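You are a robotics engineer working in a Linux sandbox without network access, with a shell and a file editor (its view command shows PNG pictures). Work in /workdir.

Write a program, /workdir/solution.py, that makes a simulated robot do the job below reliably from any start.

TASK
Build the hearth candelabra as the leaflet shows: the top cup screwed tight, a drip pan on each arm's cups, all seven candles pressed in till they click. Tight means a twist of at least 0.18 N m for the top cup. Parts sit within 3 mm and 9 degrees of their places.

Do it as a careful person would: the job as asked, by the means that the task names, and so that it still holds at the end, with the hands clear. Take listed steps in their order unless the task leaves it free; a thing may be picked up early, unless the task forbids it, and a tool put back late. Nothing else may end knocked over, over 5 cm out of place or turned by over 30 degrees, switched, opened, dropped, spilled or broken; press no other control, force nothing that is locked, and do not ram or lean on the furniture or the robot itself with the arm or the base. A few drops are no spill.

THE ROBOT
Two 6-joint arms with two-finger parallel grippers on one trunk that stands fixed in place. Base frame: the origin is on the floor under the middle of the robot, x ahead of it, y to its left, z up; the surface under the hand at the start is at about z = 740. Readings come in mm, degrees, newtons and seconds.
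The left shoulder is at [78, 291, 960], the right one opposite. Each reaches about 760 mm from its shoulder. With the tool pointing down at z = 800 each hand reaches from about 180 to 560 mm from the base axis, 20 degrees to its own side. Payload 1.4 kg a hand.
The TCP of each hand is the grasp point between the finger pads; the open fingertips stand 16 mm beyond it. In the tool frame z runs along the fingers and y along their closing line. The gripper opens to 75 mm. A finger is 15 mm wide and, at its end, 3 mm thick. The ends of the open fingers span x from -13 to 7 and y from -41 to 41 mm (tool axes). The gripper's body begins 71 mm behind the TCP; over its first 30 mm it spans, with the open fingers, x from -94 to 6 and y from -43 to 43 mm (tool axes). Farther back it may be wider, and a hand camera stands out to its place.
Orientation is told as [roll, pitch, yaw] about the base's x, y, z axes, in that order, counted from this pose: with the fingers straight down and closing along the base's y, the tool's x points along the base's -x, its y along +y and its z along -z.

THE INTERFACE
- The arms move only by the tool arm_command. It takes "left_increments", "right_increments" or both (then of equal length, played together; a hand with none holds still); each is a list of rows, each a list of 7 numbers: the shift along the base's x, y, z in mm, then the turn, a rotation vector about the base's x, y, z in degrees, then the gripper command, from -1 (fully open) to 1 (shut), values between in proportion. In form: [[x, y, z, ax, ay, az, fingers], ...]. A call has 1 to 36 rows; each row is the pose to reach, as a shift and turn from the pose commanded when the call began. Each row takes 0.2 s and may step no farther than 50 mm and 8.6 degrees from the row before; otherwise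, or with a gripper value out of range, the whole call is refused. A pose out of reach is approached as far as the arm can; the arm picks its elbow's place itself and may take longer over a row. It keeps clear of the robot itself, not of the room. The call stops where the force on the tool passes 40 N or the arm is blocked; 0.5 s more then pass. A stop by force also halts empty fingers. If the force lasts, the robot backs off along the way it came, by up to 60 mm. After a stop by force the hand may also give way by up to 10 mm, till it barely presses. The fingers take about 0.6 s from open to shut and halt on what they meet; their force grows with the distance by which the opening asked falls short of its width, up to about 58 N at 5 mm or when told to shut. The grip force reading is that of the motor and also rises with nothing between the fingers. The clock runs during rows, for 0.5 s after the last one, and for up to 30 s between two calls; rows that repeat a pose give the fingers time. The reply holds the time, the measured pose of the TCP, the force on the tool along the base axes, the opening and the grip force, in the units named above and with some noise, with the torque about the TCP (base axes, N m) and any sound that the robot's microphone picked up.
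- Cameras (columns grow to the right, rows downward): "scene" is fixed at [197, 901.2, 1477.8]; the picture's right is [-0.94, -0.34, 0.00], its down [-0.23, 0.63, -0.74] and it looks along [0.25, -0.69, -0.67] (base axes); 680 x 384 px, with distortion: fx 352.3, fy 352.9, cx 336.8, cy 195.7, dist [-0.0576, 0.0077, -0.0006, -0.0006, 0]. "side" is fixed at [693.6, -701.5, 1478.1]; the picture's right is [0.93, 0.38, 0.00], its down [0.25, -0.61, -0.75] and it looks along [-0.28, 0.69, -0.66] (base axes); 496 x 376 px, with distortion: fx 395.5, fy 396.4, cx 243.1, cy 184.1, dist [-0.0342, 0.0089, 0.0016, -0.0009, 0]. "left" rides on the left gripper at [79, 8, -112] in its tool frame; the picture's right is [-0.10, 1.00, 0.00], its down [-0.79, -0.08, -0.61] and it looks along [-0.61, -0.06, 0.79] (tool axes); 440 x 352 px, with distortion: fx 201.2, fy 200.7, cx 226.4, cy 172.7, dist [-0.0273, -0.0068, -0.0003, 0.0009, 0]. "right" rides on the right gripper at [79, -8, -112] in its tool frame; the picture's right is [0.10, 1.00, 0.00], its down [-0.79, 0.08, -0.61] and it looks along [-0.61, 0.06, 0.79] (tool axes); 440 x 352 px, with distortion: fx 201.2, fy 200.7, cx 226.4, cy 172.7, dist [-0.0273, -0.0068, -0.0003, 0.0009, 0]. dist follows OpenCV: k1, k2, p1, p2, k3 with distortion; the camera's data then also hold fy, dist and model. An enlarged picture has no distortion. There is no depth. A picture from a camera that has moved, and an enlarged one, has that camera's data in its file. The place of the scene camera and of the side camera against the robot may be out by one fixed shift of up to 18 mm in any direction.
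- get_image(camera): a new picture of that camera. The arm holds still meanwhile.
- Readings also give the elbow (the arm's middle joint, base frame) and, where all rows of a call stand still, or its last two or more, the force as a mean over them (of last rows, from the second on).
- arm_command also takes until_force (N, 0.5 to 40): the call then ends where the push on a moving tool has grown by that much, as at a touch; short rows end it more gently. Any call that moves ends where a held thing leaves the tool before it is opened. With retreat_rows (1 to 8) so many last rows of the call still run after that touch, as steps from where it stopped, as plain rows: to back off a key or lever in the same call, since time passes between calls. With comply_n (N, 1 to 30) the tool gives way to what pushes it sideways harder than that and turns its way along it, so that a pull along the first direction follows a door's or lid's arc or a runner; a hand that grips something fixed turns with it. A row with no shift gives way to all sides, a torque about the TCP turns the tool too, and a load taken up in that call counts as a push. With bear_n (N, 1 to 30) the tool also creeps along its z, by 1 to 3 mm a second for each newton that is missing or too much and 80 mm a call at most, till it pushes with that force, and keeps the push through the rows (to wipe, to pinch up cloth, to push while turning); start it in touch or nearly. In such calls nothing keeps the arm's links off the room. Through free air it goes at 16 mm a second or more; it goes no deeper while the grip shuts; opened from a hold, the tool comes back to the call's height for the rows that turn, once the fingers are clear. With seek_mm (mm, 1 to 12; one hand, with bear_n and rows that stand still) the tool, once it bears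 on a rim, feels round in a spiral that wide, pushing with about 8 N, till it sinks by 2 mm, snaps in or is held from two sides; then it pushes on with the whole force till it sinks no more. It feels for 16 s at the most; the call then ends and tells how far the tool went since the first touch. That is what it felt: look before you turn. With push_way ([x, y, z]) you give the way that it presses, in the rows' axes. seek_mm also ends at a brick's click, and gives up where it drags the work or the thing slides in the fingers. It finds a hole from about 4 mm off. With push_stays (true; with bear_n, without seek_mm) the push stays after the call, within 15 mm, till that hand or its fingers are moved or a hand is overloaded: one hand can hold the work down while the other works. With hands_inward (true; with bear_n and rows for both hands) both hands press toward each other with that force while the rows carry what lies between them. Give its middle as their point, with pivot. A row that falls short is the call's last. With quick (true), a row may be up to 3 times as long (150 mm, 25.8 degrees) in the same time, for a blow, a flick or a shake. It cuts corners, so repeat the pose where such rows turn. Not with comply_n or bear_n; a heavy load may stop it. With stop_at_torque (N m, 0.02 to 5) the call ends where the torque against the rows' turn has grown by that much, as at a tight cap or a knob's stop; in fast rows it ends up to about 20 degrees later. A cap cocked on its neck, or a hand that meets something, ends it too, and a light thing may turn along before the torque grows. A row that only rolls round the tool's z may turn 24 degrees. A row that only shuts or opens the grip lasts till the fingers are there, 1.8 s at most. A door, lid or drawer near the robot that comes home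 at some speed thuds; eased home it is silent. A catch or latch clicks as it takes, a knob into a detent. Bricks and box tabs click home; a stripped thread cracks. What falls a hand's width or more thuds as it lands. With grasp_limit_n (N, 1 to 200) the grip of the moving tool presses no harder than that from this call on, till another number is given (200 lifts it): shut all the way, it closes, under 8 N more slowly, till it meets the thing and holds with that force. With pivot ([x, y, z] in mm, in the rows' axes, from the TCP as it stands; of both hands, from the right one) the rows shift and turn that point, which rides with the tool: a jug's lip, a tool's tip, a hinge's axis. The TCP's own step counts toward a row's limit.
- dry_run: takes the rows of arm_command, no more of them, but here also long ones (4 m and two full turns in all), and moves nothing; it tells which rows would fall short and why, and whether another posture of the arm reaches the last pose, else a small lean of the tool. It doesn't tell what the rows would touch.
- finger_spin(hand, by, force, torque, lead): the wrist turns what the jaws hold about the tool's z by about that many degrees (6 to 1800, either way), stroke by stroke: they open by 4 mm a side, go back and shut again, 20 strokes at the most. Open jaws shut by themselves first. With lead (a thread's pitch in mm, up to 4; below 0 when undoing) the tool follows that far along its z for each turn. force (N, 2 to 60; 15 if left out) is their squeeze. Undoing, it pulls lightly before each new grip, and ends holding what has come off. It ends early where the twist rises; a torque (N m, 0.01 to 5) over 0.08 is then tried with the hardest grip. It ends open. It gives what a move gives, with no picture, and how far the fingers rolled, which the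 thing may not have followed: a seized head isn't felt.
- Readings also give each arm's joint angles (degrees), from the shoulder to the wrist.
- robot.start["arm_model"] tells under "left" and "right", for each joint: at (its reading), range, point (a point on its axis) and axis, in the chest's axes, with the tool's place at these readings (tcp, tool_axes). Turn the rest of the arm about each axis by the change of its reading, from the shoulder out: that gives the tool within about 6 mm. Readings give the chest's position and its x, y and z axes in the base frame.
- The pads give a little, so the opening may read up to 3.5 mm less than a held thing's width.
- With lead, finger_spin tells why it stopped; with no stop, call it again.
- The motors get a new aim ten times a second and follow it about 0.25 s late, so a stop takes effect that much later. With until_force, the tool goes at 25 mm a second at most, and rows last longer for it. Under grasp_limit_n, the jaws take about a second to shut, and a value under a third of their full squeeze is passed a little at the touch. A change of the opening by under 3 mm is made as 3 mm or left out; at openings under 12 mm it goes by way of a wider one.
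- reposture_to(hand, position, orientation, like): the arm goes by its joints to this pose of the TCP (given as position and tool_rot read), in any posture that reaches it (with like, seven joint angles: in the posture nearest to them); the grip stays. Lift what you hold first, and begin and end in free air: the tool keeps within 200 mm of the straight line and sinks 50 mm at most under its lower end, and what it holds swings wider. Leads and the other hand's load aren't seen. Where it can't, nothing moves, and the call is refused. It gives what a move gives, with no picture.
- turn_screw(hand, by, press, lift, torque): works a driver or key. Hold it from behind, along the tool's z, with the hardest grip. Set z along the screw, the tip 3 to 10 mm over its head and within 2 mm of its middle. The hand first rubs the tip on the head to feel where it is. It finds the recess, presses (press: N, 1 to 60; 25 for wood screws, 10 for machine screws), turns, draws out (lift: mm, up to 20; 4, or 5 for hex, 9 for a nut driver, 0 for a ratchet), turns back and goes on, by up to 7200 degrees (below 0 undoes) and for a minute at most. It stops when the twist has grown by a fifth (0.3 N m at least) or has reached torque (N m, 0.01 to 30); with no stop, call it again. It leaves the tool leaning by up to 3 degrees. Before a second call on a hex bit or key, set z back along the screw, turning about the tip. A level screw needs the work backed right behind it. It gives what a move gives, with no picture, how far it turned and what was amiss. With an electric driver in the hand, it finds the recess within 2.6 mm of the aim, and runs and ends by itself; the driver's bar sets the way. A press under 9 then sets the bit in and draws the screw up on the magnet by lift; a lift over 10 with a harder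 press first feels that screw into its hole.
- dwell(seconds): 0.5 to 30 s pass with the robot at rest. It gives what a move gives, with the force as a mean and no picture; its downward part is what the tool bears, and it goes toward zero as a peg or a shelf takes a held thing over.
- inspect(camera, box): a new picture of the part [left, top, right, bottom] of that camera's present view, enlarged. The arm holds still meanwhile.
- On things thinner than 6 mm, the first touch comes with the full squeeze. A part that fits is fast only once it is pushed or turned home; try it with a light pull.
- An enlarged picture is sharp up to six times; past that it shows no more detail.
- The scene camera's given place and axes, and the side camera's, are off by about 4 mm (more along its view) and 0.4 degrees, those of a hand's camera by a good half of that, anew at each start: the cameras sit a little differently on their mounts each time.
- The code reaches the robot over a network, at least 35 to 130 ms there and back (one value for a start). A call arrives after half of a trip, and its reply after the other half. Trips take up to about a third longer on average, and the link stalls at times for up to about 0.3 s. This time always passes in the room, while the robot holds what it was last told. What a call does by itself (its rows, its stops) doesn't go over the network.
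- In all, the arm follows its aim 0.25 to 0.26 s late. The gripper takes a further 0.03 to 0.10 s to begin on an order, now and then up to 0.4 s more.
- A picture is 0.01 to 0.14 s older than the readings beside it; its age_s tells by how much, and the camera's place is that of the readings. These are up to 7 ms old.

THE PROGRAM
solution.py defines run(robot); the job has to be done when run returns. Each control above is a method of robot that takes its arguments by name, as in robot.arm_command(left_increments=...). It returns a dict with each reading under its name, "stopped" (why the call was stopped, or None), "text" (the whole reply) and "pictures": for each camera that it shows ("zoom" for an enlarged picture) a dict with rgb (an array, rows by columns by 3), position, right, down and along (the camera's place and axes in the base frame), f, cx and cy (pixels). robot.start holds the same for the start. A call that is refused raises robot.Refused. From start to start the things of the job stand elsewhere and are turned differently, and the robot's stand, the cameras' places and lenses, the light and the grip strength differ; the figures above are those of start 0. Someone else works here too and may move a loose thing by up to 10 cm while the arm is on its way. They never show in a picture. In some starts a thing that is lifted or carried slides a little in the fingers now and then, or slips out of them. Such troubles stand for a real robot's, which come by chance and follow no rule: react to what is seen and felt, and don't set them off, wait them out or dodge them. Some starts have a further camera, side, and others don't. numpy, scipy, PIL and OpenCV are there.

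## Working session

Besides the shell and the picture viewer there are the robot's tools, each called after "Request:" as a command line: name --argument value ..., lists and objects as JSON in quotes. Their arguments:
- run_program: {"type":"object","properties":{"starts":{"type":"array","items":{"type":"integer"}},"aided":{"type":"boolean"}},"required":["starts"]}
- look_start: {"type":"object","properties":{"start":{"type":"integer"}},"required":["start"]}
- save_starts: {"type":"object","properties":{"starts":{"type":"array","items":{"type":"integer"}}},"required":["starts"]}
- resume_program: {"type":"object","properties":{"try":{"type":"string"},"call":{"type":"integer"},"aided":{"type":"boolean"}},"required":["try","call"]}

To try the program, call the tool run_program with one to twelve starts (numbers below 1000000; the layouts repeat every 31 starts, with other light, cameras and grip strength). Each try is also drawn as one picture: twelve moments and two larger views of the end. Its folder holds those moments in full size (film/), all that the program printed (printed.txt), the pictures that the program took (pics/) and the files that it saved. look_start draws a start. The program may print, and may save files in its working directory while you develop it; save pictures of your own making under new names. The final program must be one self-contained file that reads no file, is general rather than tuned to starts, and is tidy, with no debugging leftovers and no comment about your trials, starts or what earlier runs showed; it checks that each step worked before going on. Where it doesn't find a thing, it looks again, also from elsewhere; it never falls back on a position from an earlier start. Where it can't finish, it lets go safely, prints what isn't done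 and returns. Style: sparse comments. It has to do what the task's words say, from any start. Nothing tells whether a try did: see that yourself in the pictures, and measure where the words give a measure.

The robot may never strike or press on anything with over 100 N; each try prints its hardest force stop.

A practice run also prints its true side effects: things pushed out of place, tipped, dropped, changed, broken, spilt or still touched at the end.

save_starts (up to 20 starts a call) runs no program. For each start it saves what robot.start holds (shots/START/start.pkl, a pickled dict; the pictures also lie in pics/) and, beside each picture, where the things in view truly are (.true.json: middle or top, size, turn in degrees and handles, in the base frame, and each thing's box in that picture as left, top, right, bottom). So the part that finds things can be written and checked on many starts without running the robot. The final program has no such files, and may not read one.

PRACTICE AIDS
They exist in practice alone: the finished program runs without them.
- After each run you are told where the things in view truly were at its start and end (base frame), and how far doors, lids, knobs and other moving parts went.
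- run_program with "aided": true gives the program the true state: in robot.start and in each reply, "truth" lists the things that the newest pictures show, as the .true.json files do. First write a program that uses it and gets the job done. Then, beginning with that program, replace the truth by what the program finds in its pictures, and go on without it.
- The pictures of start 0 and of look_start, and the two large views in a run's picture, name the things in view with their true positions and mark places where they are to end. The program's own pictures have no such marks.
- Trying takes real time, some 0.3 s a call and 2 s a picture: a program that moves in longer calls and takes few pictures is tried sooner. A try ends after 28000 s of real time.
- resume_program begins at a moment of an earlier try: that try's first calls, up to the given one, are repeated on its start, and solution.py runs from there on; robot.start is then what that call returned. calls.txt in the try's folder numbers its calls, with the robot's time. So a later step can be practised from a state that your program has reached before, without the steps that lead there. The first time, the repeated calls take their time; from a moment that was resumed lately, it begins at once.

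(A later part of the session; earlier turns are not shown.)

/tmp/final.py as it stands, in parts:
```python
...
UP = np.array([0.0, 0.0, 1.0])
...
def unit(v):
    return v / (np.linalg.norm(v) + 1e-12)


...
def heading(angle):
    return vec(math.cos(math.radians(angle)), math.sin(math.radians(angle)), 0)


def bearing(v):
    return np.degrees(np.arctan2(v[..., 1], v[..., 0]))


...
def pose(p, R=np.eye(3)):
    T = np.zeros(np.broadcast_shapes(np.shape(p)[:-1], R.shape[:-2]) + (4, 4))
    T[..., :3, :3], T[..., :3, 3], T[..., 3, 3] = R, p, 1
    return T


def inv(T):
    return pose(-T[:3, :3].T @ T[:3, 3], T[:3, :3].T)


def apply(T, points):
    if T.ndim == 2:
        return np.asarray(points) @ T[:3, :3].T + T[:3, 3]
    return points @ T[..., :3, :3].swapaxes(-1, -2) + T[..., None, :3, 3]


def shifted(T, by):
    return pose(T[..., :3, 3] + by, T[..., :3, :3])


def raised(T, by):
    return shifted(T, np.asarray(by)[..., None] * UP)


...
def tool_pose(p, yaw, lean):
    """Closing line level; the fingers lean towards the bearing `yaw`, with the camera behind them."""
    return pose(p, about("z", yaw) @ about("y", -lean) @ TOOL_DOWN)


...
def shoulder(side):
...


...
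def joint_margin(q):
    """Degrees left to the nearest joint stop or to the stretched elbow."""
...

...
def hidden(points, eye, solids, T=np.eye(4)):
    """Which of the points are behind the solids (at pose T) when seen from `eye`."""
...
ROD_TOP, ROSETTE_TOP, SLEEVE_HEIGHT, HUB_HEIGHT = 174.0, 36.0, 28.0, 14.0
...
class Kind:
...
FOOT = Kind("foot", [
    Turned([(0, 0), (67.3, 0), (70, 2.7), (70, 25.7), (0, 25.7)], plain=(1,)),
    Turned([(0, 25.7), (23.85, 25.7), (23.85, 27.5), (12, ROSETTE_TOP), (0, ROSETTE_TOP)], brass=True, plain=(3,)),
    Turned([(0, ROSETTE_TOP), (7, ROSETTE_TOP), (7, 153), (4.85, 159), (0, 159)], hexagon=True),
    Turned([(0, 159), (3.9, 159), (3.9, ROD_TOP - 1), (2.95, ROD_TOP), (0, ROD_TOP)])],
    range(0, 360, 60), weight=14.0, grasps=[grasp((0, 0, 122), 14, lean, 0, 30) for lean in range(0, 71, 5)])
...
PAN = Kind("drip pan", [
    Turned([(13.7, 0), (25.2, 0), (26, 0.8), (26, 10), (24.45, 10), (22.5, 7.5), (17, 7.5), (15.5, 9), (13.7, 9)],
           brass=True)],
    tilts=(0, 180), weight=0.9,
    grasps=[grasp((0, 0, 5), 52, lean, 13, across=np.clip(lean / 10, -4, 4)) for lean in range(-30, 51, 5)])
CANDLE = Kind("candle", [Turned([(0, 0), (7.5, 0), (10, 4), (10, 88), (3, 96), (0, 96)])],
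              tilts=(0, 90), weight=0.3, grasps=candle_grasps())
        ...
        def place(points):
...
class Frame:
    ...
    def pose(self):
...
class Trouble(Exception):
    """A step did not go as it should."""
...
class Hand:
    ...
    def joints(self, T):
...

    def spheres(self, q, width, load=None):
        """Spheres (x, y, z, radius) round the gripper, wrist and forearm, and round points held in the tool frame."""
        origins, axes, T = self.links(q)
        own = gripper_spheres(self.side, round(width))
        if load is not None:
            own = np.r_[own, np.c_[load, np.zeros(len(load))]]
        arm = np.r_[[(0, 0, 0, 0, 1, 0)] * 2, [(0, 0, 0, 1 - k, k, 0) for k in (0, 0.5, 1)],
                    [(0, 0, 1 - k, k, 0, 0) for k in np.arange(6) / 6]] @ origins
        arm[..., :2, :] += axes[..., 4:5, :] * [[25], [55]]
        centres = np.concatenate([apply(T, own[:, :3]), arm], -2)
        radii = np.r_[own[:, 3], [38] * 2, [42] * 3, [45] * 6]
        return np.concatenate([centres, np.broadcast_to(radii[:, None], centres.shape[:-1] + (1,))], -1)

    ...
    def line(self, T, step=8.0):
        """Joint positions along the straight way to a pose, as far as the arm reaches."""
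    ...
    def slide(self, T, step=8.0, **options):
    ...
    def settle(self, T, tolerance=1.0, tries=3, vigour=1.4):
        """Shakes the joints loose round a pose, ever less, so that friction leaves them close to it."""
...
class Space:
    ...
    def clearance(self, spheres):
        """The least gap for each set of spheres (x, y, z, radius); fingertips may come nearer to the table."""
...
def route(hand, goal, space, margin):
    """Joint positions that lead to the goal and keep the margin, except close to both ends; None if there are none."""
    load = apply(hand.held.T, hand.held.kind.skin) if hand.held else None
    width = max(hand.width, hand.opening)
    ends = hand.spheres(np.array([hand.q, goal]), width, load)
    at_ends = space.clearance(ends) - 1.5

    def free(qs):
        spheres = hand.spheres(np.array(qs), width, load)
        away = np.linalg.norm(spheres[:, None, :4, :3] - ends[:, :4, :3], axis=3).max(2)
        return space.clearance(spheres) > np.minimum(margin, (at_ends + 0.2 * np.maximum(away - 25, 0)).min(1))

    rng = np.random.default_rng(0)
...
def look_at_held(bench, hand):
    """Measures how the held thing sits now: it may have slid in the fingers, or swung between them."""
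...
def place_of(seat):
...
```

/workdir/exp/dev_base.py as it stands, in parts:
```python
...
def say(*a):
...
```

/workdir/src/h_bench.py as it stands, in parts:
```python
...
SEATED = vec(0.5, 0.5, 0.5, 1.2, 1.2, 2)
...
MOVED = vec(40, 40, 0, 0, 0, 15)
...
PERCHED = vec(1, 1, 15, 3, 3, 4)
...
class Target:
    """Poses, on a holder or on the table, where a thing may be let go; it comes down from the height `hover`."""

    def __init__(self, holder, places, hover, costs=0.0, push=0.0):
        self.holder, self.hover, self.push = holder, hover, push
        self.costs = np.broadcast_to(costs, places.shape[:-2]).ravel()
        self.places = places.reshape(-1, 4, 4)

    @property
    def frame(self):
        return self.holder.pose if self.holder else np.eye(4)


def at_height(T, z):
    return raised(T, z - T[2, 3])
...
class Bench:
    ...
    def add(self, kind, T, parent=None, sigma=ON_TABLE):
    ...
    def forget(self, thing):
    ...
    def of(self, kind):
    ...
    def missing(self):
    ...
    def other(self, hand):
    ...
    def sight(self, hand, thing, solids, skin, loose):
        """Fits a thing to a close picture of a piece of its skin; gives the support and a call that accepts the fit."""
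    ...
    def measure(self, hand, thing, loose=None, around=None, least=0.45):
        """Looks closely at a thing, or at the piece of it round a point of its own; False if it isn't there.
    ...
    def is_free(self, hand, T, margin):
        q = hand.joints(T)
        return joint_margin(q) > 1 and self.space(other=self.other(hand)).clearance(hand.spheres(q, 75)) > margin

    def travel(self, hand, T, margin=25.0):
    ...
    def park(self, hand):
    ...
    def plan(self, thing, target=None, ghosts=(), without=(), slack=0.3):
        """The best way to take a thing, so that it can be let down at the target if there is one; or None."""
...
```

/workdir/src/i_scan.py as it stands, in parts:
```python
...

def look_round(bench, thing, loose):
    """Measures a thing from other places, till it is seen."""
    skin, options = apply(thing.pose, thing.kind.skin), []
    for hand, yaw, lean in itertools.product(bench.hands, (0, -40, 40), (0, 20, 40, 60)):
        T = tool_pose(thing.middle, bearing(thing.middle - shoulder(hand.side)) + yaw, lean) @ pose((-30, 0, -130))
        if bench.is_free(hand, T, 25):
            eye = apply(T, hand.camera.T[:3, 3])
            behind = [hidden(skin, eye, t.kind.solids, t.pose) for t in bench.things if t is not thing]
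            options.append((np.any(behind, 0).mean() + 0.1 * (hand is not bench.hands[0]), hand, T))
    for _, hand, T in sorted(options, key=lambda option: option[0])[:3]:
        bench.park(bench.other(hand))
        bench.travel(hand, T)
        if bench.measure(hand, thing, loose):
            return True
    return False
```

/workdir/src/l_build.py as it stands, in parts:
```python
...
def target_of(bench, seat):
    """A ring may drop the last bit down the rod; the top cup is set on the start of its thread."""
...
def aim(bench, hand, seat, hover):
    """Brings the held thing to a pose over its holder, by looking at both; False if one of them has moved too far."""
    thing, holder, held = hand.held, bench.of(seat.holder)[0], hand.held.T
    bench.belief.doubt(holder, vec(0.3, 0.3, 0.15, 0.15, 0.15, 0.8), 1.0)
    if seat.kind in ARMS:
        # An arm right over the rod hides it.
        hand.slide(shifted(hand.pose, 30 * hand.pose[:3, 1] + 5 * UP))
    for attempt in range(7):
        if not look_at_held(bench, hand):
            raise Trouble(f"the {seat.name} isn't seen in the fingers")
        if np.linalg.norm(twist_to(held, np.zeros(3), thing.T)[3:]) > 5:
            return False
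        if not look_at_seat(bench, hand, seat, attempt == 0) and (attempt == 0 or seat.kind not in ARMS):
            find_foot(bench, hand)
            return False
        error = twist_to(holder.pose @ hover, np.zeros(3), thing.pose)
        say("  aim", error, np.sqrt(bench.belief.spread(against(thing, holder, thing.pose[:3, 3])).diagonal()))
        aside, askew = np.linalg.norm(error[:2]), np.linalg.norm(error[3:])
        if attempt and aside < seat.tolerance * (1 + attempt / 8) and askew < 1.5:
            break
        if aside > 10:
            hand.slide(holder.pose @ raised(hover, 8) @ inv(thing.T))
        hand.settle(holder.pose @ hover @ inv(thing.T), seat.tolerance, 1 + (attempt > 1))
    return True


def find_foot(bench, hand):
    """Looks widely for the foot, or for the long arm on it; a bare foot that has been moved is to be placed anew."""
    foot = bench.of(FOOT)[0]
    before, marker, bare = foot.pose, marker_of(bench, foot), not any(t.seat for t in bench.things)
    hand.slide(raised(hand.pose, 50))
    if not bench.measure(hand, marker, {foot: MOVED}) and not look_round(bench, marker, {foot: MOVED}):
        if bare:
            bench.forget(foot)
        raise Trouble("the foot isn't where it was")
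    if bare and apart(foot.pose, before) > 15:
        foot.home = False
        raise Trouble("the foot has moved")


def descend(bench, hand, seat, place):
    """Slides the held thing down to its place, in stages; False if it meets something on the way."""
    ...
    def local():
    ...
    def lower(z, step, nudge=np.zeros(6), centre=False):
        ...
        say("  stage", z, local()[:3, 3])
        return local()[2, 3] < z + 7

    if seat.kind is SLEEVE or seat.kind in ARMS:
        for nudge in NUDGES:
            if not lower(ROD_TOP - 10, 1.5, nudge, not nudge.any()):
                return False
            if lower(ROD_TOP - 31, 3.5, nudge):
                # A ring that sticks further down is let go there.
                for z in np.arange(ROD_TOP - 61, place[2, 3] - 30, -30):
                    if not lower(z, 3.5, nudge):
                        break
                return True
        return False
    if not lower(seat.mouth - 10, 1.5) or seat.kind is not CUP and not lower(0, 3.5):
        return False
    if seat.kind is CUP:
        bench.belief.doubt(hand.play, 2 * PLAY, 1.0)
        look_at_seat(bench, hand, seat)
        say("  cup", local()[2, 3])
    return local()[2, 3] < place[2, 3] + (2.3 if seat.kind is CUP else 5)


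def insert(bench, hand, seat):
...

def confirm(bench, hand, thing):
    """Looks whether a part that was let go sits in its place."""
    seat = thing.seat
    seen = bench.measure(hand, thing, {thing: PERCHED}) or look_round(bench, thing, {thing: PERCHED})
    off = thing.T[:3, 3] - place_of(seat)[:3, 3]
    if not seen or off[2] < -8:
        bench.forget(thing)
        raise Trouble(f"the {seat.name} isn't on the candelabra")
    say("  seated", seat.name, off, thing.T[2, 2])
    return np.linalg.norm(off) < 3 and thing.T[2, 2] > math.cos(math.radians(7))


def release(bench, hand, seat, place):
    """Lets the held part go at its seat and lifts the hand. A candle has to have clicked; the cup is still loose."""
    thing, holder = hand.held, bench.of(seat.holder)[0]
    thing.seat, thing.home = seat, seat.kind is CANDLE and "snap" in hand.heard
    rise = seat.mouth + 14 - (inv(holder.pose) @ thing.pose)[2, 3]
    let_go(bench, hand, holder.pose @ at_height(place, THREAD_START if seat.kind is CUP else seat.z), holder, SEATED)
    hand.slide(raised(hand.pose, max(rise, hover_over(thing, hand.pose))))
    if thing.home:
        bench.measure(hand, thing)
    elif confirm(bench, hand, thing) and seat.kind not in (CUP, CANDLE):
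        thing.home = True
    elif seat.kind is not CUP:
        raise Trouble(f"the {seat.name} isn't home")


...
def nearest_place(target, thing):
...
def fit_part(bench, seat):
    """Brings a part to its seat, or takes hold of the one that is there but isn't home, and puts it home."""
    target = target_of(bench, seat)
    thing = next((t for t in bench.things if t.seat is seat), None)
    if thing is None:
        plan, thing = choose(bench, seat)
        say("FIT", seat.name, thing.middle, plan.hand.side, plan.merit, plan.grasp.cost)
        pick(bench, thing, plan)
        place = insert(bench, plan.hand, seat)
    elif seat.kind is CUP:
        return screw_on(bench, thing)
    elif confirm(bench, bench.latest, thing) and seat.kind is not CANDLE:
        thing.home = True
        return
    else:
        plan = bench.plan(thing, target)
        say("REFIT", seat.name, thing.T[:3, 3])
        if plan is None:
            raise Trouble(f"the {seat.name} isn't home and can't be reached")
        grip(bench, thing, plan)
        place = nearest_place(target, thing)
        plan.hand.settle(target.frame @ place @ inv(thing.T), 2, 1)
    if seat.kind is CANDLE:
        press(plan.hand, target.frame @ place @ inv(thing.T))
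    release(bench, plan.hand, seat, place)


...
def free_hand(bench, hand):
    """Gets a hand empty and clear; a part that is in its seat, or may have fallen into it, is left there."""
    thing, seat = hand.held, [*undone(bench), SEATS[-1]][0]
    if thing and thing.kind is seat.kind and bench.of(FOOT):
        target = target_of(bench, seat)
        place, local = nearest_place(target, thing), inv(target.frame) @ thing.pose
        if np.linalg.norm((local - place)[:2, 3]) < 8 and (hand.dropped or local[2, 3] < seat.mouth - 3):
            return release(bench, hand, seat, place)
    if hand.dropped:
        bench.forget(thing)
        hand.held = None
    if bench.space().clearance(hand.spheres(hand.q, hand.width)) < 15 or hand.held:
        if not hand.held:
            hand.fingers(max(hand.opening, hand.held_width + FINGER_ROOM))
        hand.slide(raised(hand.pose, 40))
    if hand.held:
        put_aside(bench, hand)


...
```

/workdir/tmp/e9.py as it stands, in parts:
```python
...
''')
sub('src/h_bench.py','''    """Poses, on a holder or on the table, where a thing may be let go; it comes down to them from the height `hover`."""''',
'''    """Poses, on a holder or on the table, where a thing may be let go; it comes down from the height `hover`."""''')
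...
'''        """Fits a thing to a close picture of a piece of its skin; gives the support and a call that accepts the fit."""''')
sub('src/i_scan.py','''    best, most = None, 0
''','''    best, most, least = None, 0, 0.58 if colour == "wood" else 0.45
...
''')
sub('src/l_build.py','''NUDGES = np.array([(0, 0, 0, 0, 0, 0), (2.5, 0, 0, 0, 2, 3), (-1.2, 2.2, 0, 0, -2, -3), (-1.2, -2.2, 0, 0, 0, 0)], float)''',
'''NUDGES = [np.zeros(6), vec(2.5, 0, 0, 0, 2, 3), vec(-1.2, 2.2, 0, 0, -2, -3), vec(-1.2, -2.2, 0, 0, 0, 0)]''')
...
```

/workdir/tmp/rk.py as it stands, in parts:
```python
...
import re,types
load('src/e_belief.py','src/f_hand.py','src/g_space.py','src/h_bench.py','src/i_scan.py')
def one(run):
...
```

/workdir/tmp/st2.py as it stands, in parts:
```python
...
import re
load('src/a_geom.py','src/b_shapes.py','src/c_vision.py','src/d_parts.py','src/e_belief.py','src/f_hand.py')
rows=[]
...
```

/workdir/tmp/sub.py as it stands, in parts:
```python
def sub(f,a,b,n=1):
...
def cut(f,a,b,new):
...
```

```bash
cd /workdir && cat > tmp/e10.py <<'P'
import sys; sys.path.insert(0,'tmp')
from sub import sub,cut
# load
sub('src/f_hand.py','''    def spheres(self, q, width, load=None):
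''','''    @property
    def load(self):
        return apply(self.held.T, self.held.kind.skin) if self.held else None

    def spheres(self, q, width, load=None):
''')
sub('src/g_space.py','''    load = apply(hand.held.T, hand.held.kind.skin) if hand.held else None
    width = max(hand.width, hand.opening)
''','''    load, width = hand.load, max(hand.width, hand.opening)
''')
sub('src/h_bench.py','''        q = hand.joints(T)
        return joint_margin(q) > 1 and self.space(other=self.other(hand)).clearance(hand.spheres(q, 75)) > margin
''','''        q, space = hand.joints(T), self.space(other=self.other(hand))
        return joint_margin(q) > 1 and space.clearance(hand.spheres(q, 75, hand.load)) > margin

    def withdraw(self, hand):
        """Moves a hand a little way straight up, or aside where there is more room that way."""
        space, start = self.space(other=self.other(hand)), hand.pose
        ways = [UP, -start[:3, 2]] + [unit(heading(a) + rise * UP) for a in range(0, 360, 30) for rise in (0.1, 1, 3)]

        def merit(way):
            path = np.array(hand.line(shifted(start, 40 * way), 5))
            gaps = space.clearance(hand.spheres(path, hand.width, hand.load))
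            return min(gaps.min(), 3) + min(gaps[-1], 20) / 10 + len(path) / 3 + 2 * (way is UP) + way[2]
        hand.slide(shifted(start, 40 * max(ways, key=merit)))
''')
# viewpoints
cut('src/i_scan.py','def look_round(',None,'''def viewpoints(bench, hand, thing):
    """Yields a hand as it stands, and then hands that are brought to other places from which a thing shows well."""
    yield hand
    skin, options = apply(thing.pose, thing.kind.skin), []
    for hand, yaw, lean in itertools.product(bench.hands, (0, -40, 40), (0, 20, 40, 60)):
        T = tool_pose(thing.middle, bearing(thing.middle - shoulder(hand.side)) + yaw, lean) @ pose((-30, 0, -130))
        if bench.is_free(hand, T, 25):
            eye = apply(T, hand.camera.T[:3, 3])
            behind = [hidden(skin, eye, t.kind.solids, t.pose) for t in bench.things if t is not thing]
            options.append((np.any(behind, 0).mean() + 0.1 * (hand is not bench.hands[0]), hand, T))
    for _, hand, T in sorted(options, key=lambda option: option[0])[:3]:
        bench.park(bench.other(hand))
        bench.travel(hand, T)
        yield hand
''')
sub('src/l_build.py','''    if not bench.measure(hand, marker, {foot: MOVED}) and not look_round(bench, marker, {foot: MOVED}):
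''','''    if not any(bench.measure(viewer, marker, {foot: MOVED}) for viewer in viewpoints(bench, hand, marker)):
''')
cut('src/l_build.py','def confirm(','def release(','''def look_on_holder(bench, hand, thing, least):
    """Looks for a part where it is thought to be, then at all heights at which it may stick on its holder."""
    before, seat, loose = thing.T, thing.seat, {thing: PERCHED}
    if bench.measure(hand, thing, loose, least=0.62):
        return True

    def support(T):
        thing.T = T
        return bench.sight(hand, thing, thing.kind.solids, thing.kind.skin, loose)[0] + 0.06 * (T is before)
    thing.T = max([before, *(at_height(before, z) for z in np.arange(seat.z, seat.mouth, 20))], key=support)
    if bench.measure(hand, thing, loose, least=least):
        return True
    thing.T = before
    return False


def is_on_holder(bench, hand, thing, least=0.45):
    """Looks for a part on its holder, also from elsewhere; it is forgotten if it isn't there."""
    seen = any(look_on_holder(bench, viewer, thing, least) for viewer in viewpoints(bench, hand, thing))
    if seen and thing.T[2, 3] > thing.seat.z - 8:
        return True
    bench.forget(thing)
    return False


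def confirm(bench, hand, thing):
    """Looks whether a part that was let go sits in its place."""
    if not is_on_holder(bench, hand, thing):
        raise Trouble(f"the {thing.seat.name} isn't on the candelabra")
    off = thing.T[:3, 3] - place_of(thing.seat)[:3, 3]
    say("  seated", thing.seat.name, off, thing.T[2, 2])
    return np.linalg.norm(off) < 3 and thing.T[2, 2] > math.cos(math.radians(7))


def part_at(bench, seat):
    """The part that is known to be at a seat, or one that is missed on the table and turns out to be there."""
    thing = next((t for t in bench.things if t.seat is seat), None)
    if thing or seat.kind not in bench.missing():
        return thing
    holder = bench.of(seat.holder)[0]
    thing = bench.add(seat.kind, holder.pose @ place_of(seat), holder, SEATED)
    thing.seat = seat
    return thing if is_on_holder(bench, bench.latest, thing, 0.6) else None


''')
sub('src/l_build.py','''    target = target_of(bench, seat)
    thing = next((t for t in bench.things if t.seat is seat), None)
    if thing is None:
''','''    target, thing = target_of(bench, seat), part_at(bench, seat)
    if thing is None:
''')
sub('src/l_build.py','''        place = nearest_place(target, thing)
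        plan.hand.settle(target.frame @ place @ inv(thing.T), 2, 1)
''','''        place = nearest_place(target, thing)
        if seat.holder is not FOOT:
            plan.hand.settle(target.frame @ place @ inv(thing.T), 2, 1)
        elif not (look_at_held(bench, plan.hand) and descend(bench, plan.hand, seat, place)):
            raise Trouble(f"the {seat.name} sticks on the rod")
''')
sub('src/l_build.py','''                # A ring that sticks further down is let go there.
                for z in np.arange(ROD_TOP - 61, place[2, 3] - 30, -30):
                    if not lower(z, 3.5, nudge):
                        break
''','''                for z in np.arange(ROD_TOP - 61, place[2, 3] - 30, -30):
                    if not lower(z, 3.5, nudge):
                        # A ring that jams further down is eased back, so that it can fall the rest of the way.
                        lower(local()[2, 3] + 8, 1.5, centre=True)
                        break
''')
# pan check
sub('src/l_build.py','''            find_foot(bench, hand)
            return False
        error =''','''            find_foot(bench, hand)
            return False
        if seat.kind is CANDLE and attempt == 0:
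            check_pan(bench, hand, seat)
        error =''')
sub('src/l_build.py','''def find_foot(''','''def check_pan(bench, hand, seat):
    """Looks whether a cup still has its pan, before the candle goes in."""
    for pan in bench.of(PAN):
        if pan.seat and (pan.seat.holder, pan.seat.x) == (seat.holder, seat.x):
            if not bench.measure(hand, pan, {pan: PERCHED}) or pan.T[2, 3] > pan.seat.z + 3:
                pan.home = False
                raise Trouble(f"the {pan.seat.name} has left its place")


def find_foot(''')
sub('src/l_build.py','''        hand.slide(raised(hand.pose, 40))
    if hand.held:
''','''        bench.withdraw(hand)
    if hand.held:
''')
P
python3 tmp/e10.py; ./final.sh /tmp/final.py; grep -n "look_round" src/*.py tmp/fake.py; sed -n '/^def free_hand/,/^def next_step/p' src/l_build.py; tmp/nn.sh 037_start329 905 917 140
```

```text
unused local chart grid
unused local edges eye
2318 lines; 0 over 120; longest 120 ; comments 33
def free_hand(bench, hand):
    """Gets a hand empty and clear; a part that is in its seat, or may have fallen into it, is left there."""
    thing, seat = hand.held, [*undone(bench), SEATS[-1]][0]
    if thing and thing.kind is seat.kind and bench.of(FOOT):
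        target = target_of(bench, seat)
        place, local = nearest_place(target, thing), inv(target.frame) @ thing.pose
        if np.linalg.norm((local - place)[:2, 3]) < 8 and (hand.dropped or local[2, 3] < seat.mouth - 3):
            return release(bench, hand, seat, place)
    if hand.dropped:
        bench.forget(thing)
        hand.held = None
    if bench.space().clearance(hand.spheres(hand.q, hand.width)) < 15 or hand.held:
        if not hand.held:
            hand.fingers(max(hand.opening, hand.held_width + FINGER_ROOM))
        bench.withdraw(hand)
    if hand.held:
        put_aside(bench, hand)


def next_step(bench, failures):
[905 1836s]   fit candle sup 0.68 n 145 d [ 0.8 -0.1  0.1 -0.6  0.5  0. ] sd [3.2 1.4 2.  1.6 3.  1.5]
[907 1843s]     travel r [ 403.   91. 1013.] err [ 0.7 -2.3  5.9  0.5 -0.4 -0.3] F [-2. -1. -2.]
[908 1843s]   fit candle sup 0.74 n 160 d [-0.4 -0.8  0.2  1.1 -0.5  0. ] sd [0.9 1.3 0.8 1.2 0.9 1.6]
[909 1843s]   fit short arm sup 0.72 n 551 d [-0.4  1.4  0.6  0.2  0.  -0. ] sd [2.2 2.1 1.8 0.4 0.4 1.1]
[909 1843s]   aim [ 1.64 -2.87 13.39  1.05 -0.76 -0.27] [0.45 0.68 0.6  0.62 0.44 1.61]
[910 1848s]     settle r [ 403.   92. 1005.] err [ 1.3 -0.9 -4.  -0.2  0.2 -0.3] F [2. 1. 1.]
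[911 1848s]   fit candle sup 0.74 n 160 d [-0.2 -0.3  0.   0.2  0.  -0. ] sd [0.8 1.2 0.8 1.1 0.8 1.7]
[912 1848s]   fit short arm sup 0.74 n 414 d [ 0.4  0.1  0.6 -0.2 -0.2 -0.2] sd [1.2 1.2 1.3 0.3 0.3 0.4]
[912 1848s]   aim [ 0.48 -1.38 -4.62 -0.06  0.33 -0.15] [0.41 0.63 0.57 0.56 0.4  1.67]
[913 1852s]     settle r [ 403.   92. 1005.] err [ 1.4 -0.5  3.1  0.3 -0.2 -0.2] F [ 0.  0. -0.]
[914 1852s]   fit candle sup 0.71 n 164 d [ 0.1  0.1  0.1 -0.   0.1  0. ] sd [0.8 1.1 0.8 1.  0.8 1.7]
[915 1852s]   fit short arm sup 0.45 n 476 d [-0.9 -1.6  0.7 -0.3  0.4 -0.2] sd [1.1 1.1 1.  0.3 0.3 0.3]
[916 1855s]     slide r [ 405.   92. 1058.] err [ 0.   0.2  3.5  1.1 -1.   0. ] F [-2. -3. -4.]
[916 1855s] TROUBLE the foot isn't where it was 
[917 1856s]     slide r [ 405.   92. 1101.] err [ -0.4  -0.6 -39.6  -0.1   0.1  -0. ] F [1. 3. 0.]
```

```bash
cd /workdir && wc -l src/*.py && cat build.sh final.sh
```

```text
   151 src/a_geom.py
   116 src/b_shapes.py
   218 src/c_vision.py
   158 src/d_parts.py
   107 src/e_belief.py
   206 src/f_hand.py
    93 src/g_space.py
   259 src/h_bench.py
   203 src/i_scan.py
   105 src/j_handle.py
   276 src/k_stage.py
   422 src/l_build.py
  2314 total
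#!/bin/bash
# usage: build.sh files...
cd /workdir; python3 - "$@" <<'P'
import sys
open('solution.py','w').write('\n\n'.join(open(f).read().strip('\n')+'\n' for f in sys.argv[1:]))
P
python3 -m py_compile solution.py
#!/bin/bash
# writes the final program (no say/snap lines) to the file given, default solution.py
cd /workdir; python3 - "${1:-solution.py}" <<'P'
import sys,glob,re,ast,collections
src='\n\n'.join(open(f).read().strip('\n')+'\n' for f in sorted(glob.glob('src/*.py')))
out=''.join(l for l in src.splitlines(True) if not re.match(r'\s*(say|snap)\(',l))
tree=ast.parse(out); open(sys.argv[1],'w').write(out)
assert not re.search(r'\b(say|snap|traceback|open|pickle)\b[(.]',out)
loads=collections.Counter(n.id for n in ast.walk(tree) if isinstance(n,ast.Name) and isinstance(n.ctx,ast.Load))
attrs=collections.Counter(n.attr for n in ast.walk(tree) if isinstance(n,ast.Attribute) and isinstance(n.ctx,ast.Load))
for n in tree.body:
    names=[n.name] if isinstance(n,(ast.FunctionDef,ast.ClassDef)) else [a.asname or a.name for a in n.names] if isinstance(n,(ast.Import,ast.ImportFrom)) else [x.id for x in ast.walk(n) if isinstance(x,ast.Name) and isinstance(x.ctx,ast.Store)]
    for x in names:
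        if not loads[x] and x!='run': print('unused global',x)
for n in ast.walk(tree):
    if isinstance(n,ast.ClassDef):
        for m in n.body:
            if isinstance(m,ast.FunctionDef) and not attrs[m.name] and not m.name.startswith('__'): print('unused method',m.name)
    if isinstance(n,ast.Attribute) and isinstance(n.ctx,ast.Store) and not attrs[n.attr]: print('unused attr',n.attr)
    if isinstance(n,ast.FunctionDef):
        ld={x.id for x in ast.walk(n) if isinstance(x,ast.Name) and isinstance(x.ctx,ast.Load)}
        for x in {x.id for x in ast.walk(n) if isinstance(x,ast.Name) and isinstance(x.ctx,ast.Store)}|{a.arg for a in n.args.args}:
            if x not in ld and x not in('_','self'): print('unused local',n.name,x)
L=out.splitlines()
print(len(L),'lines;',sum(len(l)>120 for l in L),'over 120; longest',max(map(len,L)),'; comments',sum(l.strip().startswith('#') for l in L))
for i,l in enumerate(L):
    if len(l)>120: print(i+1,len(l),l.strip()[:150])
P
```

```bash
cd /workdir && cat tmp/e10.py && cat tmp/rehearse.py
```

```text
import sys; sys.path.insert(0,'tmp')
from sub import sub,cut
# load
sub('src/f_hand.py','''    def spheres(self, q, width, load=None):
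''','''    @property
    def load(self):
        return apply(self.held.T, self.held.kind.skin) if self.held else None

    def spheres(self, q, width, load=None):
''')
sub('src/g_space.py','''    load = apply(hand.held.T, hand.held.kind.skin) if hand.held else None
    width = max(hand.width, hand.opening)
''','''    load, width = hand.load, max(hand.width, hand.opening)
''')
sub('src/h_bench.py','''        q = hand.joints(T)
        return joint_margin(q) > 1 and self.space(other=self.other(hand)).clearance(hand.spheres(q, 75)) > margin
''','''        q, space = hand.joints(T), self.space(other=self.other(hand))
        return joint_margin(q) > 1 and space.clearance(hand.spheres(q, 75, hand.load)) > margin

    def withdraw(self, hand):
        """Moves a hand a little way straight up, or aside where there is more room that way."""
        space, start = self.space(other=self.other(hand)), hand.pose
        ways = [UP, -start[:3, 2]] + [unit(heading(a) + rise * UP) for a in range(0, 360, 30) for rise in (0.1, 1, 3)]

        def merit(way):
            path = np.array(hand.line(shifted(start, 40 * way), 5))
            gaps = space.clearance(hand.spheres(path, hand.width, hand.load))
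            return min(gaps.min(), 3) + min(gaps[-1], 20) / 10 + len(path) / 3 + 2 * (way is UP) + way[2]
        hand.slide(shifted(start, 40 * max(ways, key=merit)))
''')
# viewpoints
cut('src/i_scan.py','def look_round(',None,'''def viewpoints(bench, hand, thing):
    """Yields a hand as it stands, and then hands that are brought to other places from which a thing shows well."""
    yield hand
    skin, options = apply(thing.pose, thing.kind.skin), []
    for hand, yaw, lean in itertools.product(bench.hands, (0, -40, 40), (0, 20, 40, 60)):
        T = tool_pose(thing.middle, bearing(thing.middle - shoulder(hand.side)) + yaw, lean) @ pose((-30, 0, -130))
        if bench.is_free(hand, T, 25):
            eye = apply(T, hand.camera.T[:3, 3])
            behind = [hidden(skin, eye, t.kind.solids, t.pose) for t in bench.things if t is not thing]
            options.append((np.any(behind, 0).mean() + 0.1 * (hand is not bench.hands[0]), hand, T))
    for _, hand, T in sorted(options, key=lambda option: option[0])[:3]:
        bench.park(bench.other(hand))
        bench.travel(hand, T)
        yield hand
''')
sub('src/l_build.py','''    if not bench.measure(hand, marker, {foot: MOVED}) and not look_round(bench, marker, {foot: MOVED}):
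''','''    if not any(bench.measure(viewer, marker, {foot: MOVED}) for viewer in viewpoints(bench, hand, marker)):
''')
cut('src/l_build.py','def confirm(','def release(','''def look_on_holder(bench, hand, thing, least):
    """Looks for a part where it is thought to be, then at all heights at which it may stick on its holder."""
    before, seat, loose = thing.T, thing.seat, {thing: PERCHED}
    if bench.measure(hand, thing, loose, least=0.62):
        return True

    def support(T):
        thing.T = T
        return bench.sight(hand, thing, thing.kind.solids, thing.kind.skin, loose)[0] + 0.06 * (T is before)
    thing.T = max([before, *(at_height(before, z) for z in np.arange(seat.z, seat.mouth, 20))], key=support)
    if bench.measure(hand, thing, loose, least=least):
        return True
    thing.T = before
    return False


def is_on_holder(bench, hand, thing, least=0.45):
    """Looks for a part on its holder, also from elsewhere; it is forgotten if it isn't there."""
    seen = any(look_on_holder(bench, viewer, thing, least) for viewer in viewpoints(bench, hand, thing))
    if seen and thing.T[2, 3] > thing.seat.z - 8:
        return True
    bench.forget(thing)
    return False


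def confirm(bench, hand, thing):
    """Looks whether a part that was let go sits in its place."""
    if not is_on_holder(bench, hand, thing):
        raise Trouble(f"the {thing.seat.name} isn't on the candelabra")
    off = thing.T[:3, 3] - place_of(thing.seat)[:3, 3]
    say("  seated", thing.seat.name, off, thing.T[2, 2])
    return np.linalg.norm(off) < 3 and thing.T[2, 2] > math.cos(math.radians(7))


def part_at(bench, seat):
    """The part that is known to be at a seat, or one that is missed on the table and turns out to be there."""
    thing = next((t for t in bench.things if t.seat is seat), None)
    if thing or seat.kind not in bench.missing():
        return thing
    holder = bench.of(seat.holder)[0]
    thing = bench.add(seat.kind, holder.pose @ place_of(seat), holder, SEATED)
    thing.seat = seat
    return thing if is_on_holder(bench, bench.latest, thing, 0.6) else None


''')
sub('src/l_build.py','''    target = target_of(bench, seat)
    thing = next((t for t in bench.things if t.seat is seat), None)
    if thing is None:
''','''    target, thing = target_of(bench, seat), part_at(bench, seat)
    if thing is None:
''')
sub('src/l_build.py','''        place = nearest_place(target, thing)
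        plan.hand.settle(target.frame @ place @ inv(thing.T), 2, 1)
''','''        place = nearest_place(target, thing)
        if seat.holder is not FOOT:
            plan.hand.settle(target.frame @ place @ inv(thing.T), 2, 1)
        elif not (look_at_held(bench, plan.hand) and descend(bench, plan.hand, seat, place)):
            raise Trouble(f"the {seat.name} sticks on the rod")
''')
sub('src/l_build.py','''                # A ring that sticks further down is let go there.
                for z in np.arange(ROD_TOP - 61, place[2, 3] - 30, -30):
                    if not lower(z, 3.5, nudge):
                        break
''','''                for z in np.arange(ROD_TOP - 61, place[2, 3] - 30, -30):
                    if not lower(z, 3.5, nudge):
                        # A ring that jams further down is eased back, so that it can fall the rest of the way.
                        lower(local()[2, 3] + 8, 1.5, centre=True)
                        break
''')
# pan check
sub('src/l_build.py','''            find_foot(bench, hand)
            return False
        error =''','''            find_foot(bench, hand)
            return False
        if seat.kind is CANDLE and attempt == 0:
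            check_pan(bench, hand, seat)
        error =''')
sub('src/l_build.py','''def find_foot(''','''def check_pan(bench, hand, seat):
    """Looks whether a cup still has its pan, before the candle goes in."""
    for pan in bench.of(PAN):
        if pan.seat and (pan.seat.holder, pan.seat.x) == (seat.holder, seat.x):
            if not bench.measure(hand, pan, {pan: PERCHED}) or pan.T[2, 3] > pan.seat.z + 3:
                pan.home = False
                raise Trouble(f"the {pan.seat.name} has left its place")


def find_foot(''')
sub('src/l_build.py','''        hand.slide(raised(hand.pose, 40))
    if hand.held:
''','''        bench.withdraw(hand)
    if hand.held:
''')
"""offline rehearsal of the whole job with perfect sight: rehearse.py n..."""
import sys,time; sys.path.insert(0,'/workdir/tmp')
import fake,lay,pickle; g=fake.g; np=g['np']
g['snap']=lambda *a:None
def rehearse(n,show=False):
    r=fake.R(n%31); R=g['REC']=g['Rec'](r); b=g['Bench'](R); g['from_truth'](b,n); fake.R.bench=b; t0=time.time()
    if n>=31:
        rng=np.random.default_rng(n); d=rng.normal(0,18,2)
        b.table_edges[:,2]-=b.table_edges[:,:2]@d
        for t in b.things:
            if t.parent is None: t.T=g['displaced'](t.T,t.kind.middle,np.r_[d+rng.normal(0,3,2),0,0,0,rng.uniform(-180,180) if t.kind in(g['CUP'],g['FOOT']) else rng.normal(0,2)])
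    e=b.table_edges[:,2]; b.walls=[(g['pose']((e[0]+470,(e[1]-e[2])/2+40,740),g['about']('y',20))@g['pose']((150,0,0)),g['vec'](150,190,260),0.0)]
    before=pickle.loads(pickle.dumps([(t.kind.name,t.pose) for t in b.things])); kinds={k.name:k for k in g['KINDS_ALL']}
    import io,contextlib; out=io.StringIO()
    with contextlib.redirect_stdout(out): g['work'](b)
    N=R.notes; open(f'/tmp/fake/notes{n}.txt','w').write('\n'.join(N))
    moves=[x.split('MOVE ')[1].split(' [')[0] for x in N if 'MOVE' in x]; worst=sorted((float(x.split()[-2]),x.split('FIT ')[1].split(' [')[0],x.split()[-1]) for x in N if '] FIT' in x)[:2]
    f=b.of(g['FOOT'])[0].pose
    print(n,out.getvalue().strip()[:90],f[:2,3].round(),round(g['bearing'](f[:3,0])),'moves',len(moves),[m for m in moves if m not in('drip pan','sleeve','foot')],worst,{x.split('TROUBLE')[1] for x in N if 'TROUBLE' in x} or '','%.0fs'%(time.time()-t0),flush=True)
    return lay.plan_view(g,[g['Thing'](kinds[k],T) for k,T in before],n,extra=g['ghosts_at'](f)[:14])
if __name__=='__main__':
    from multiprocessing import Pool
    ns=[int(a) for a in sys.argv[1:]] if len(sys.argv)!=3 else range(int(sys.argv[1]),int(sys.argv[2]))
    with Pool(2) as p: lay.grid(p.map(rehearse,ns,1),4)
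```

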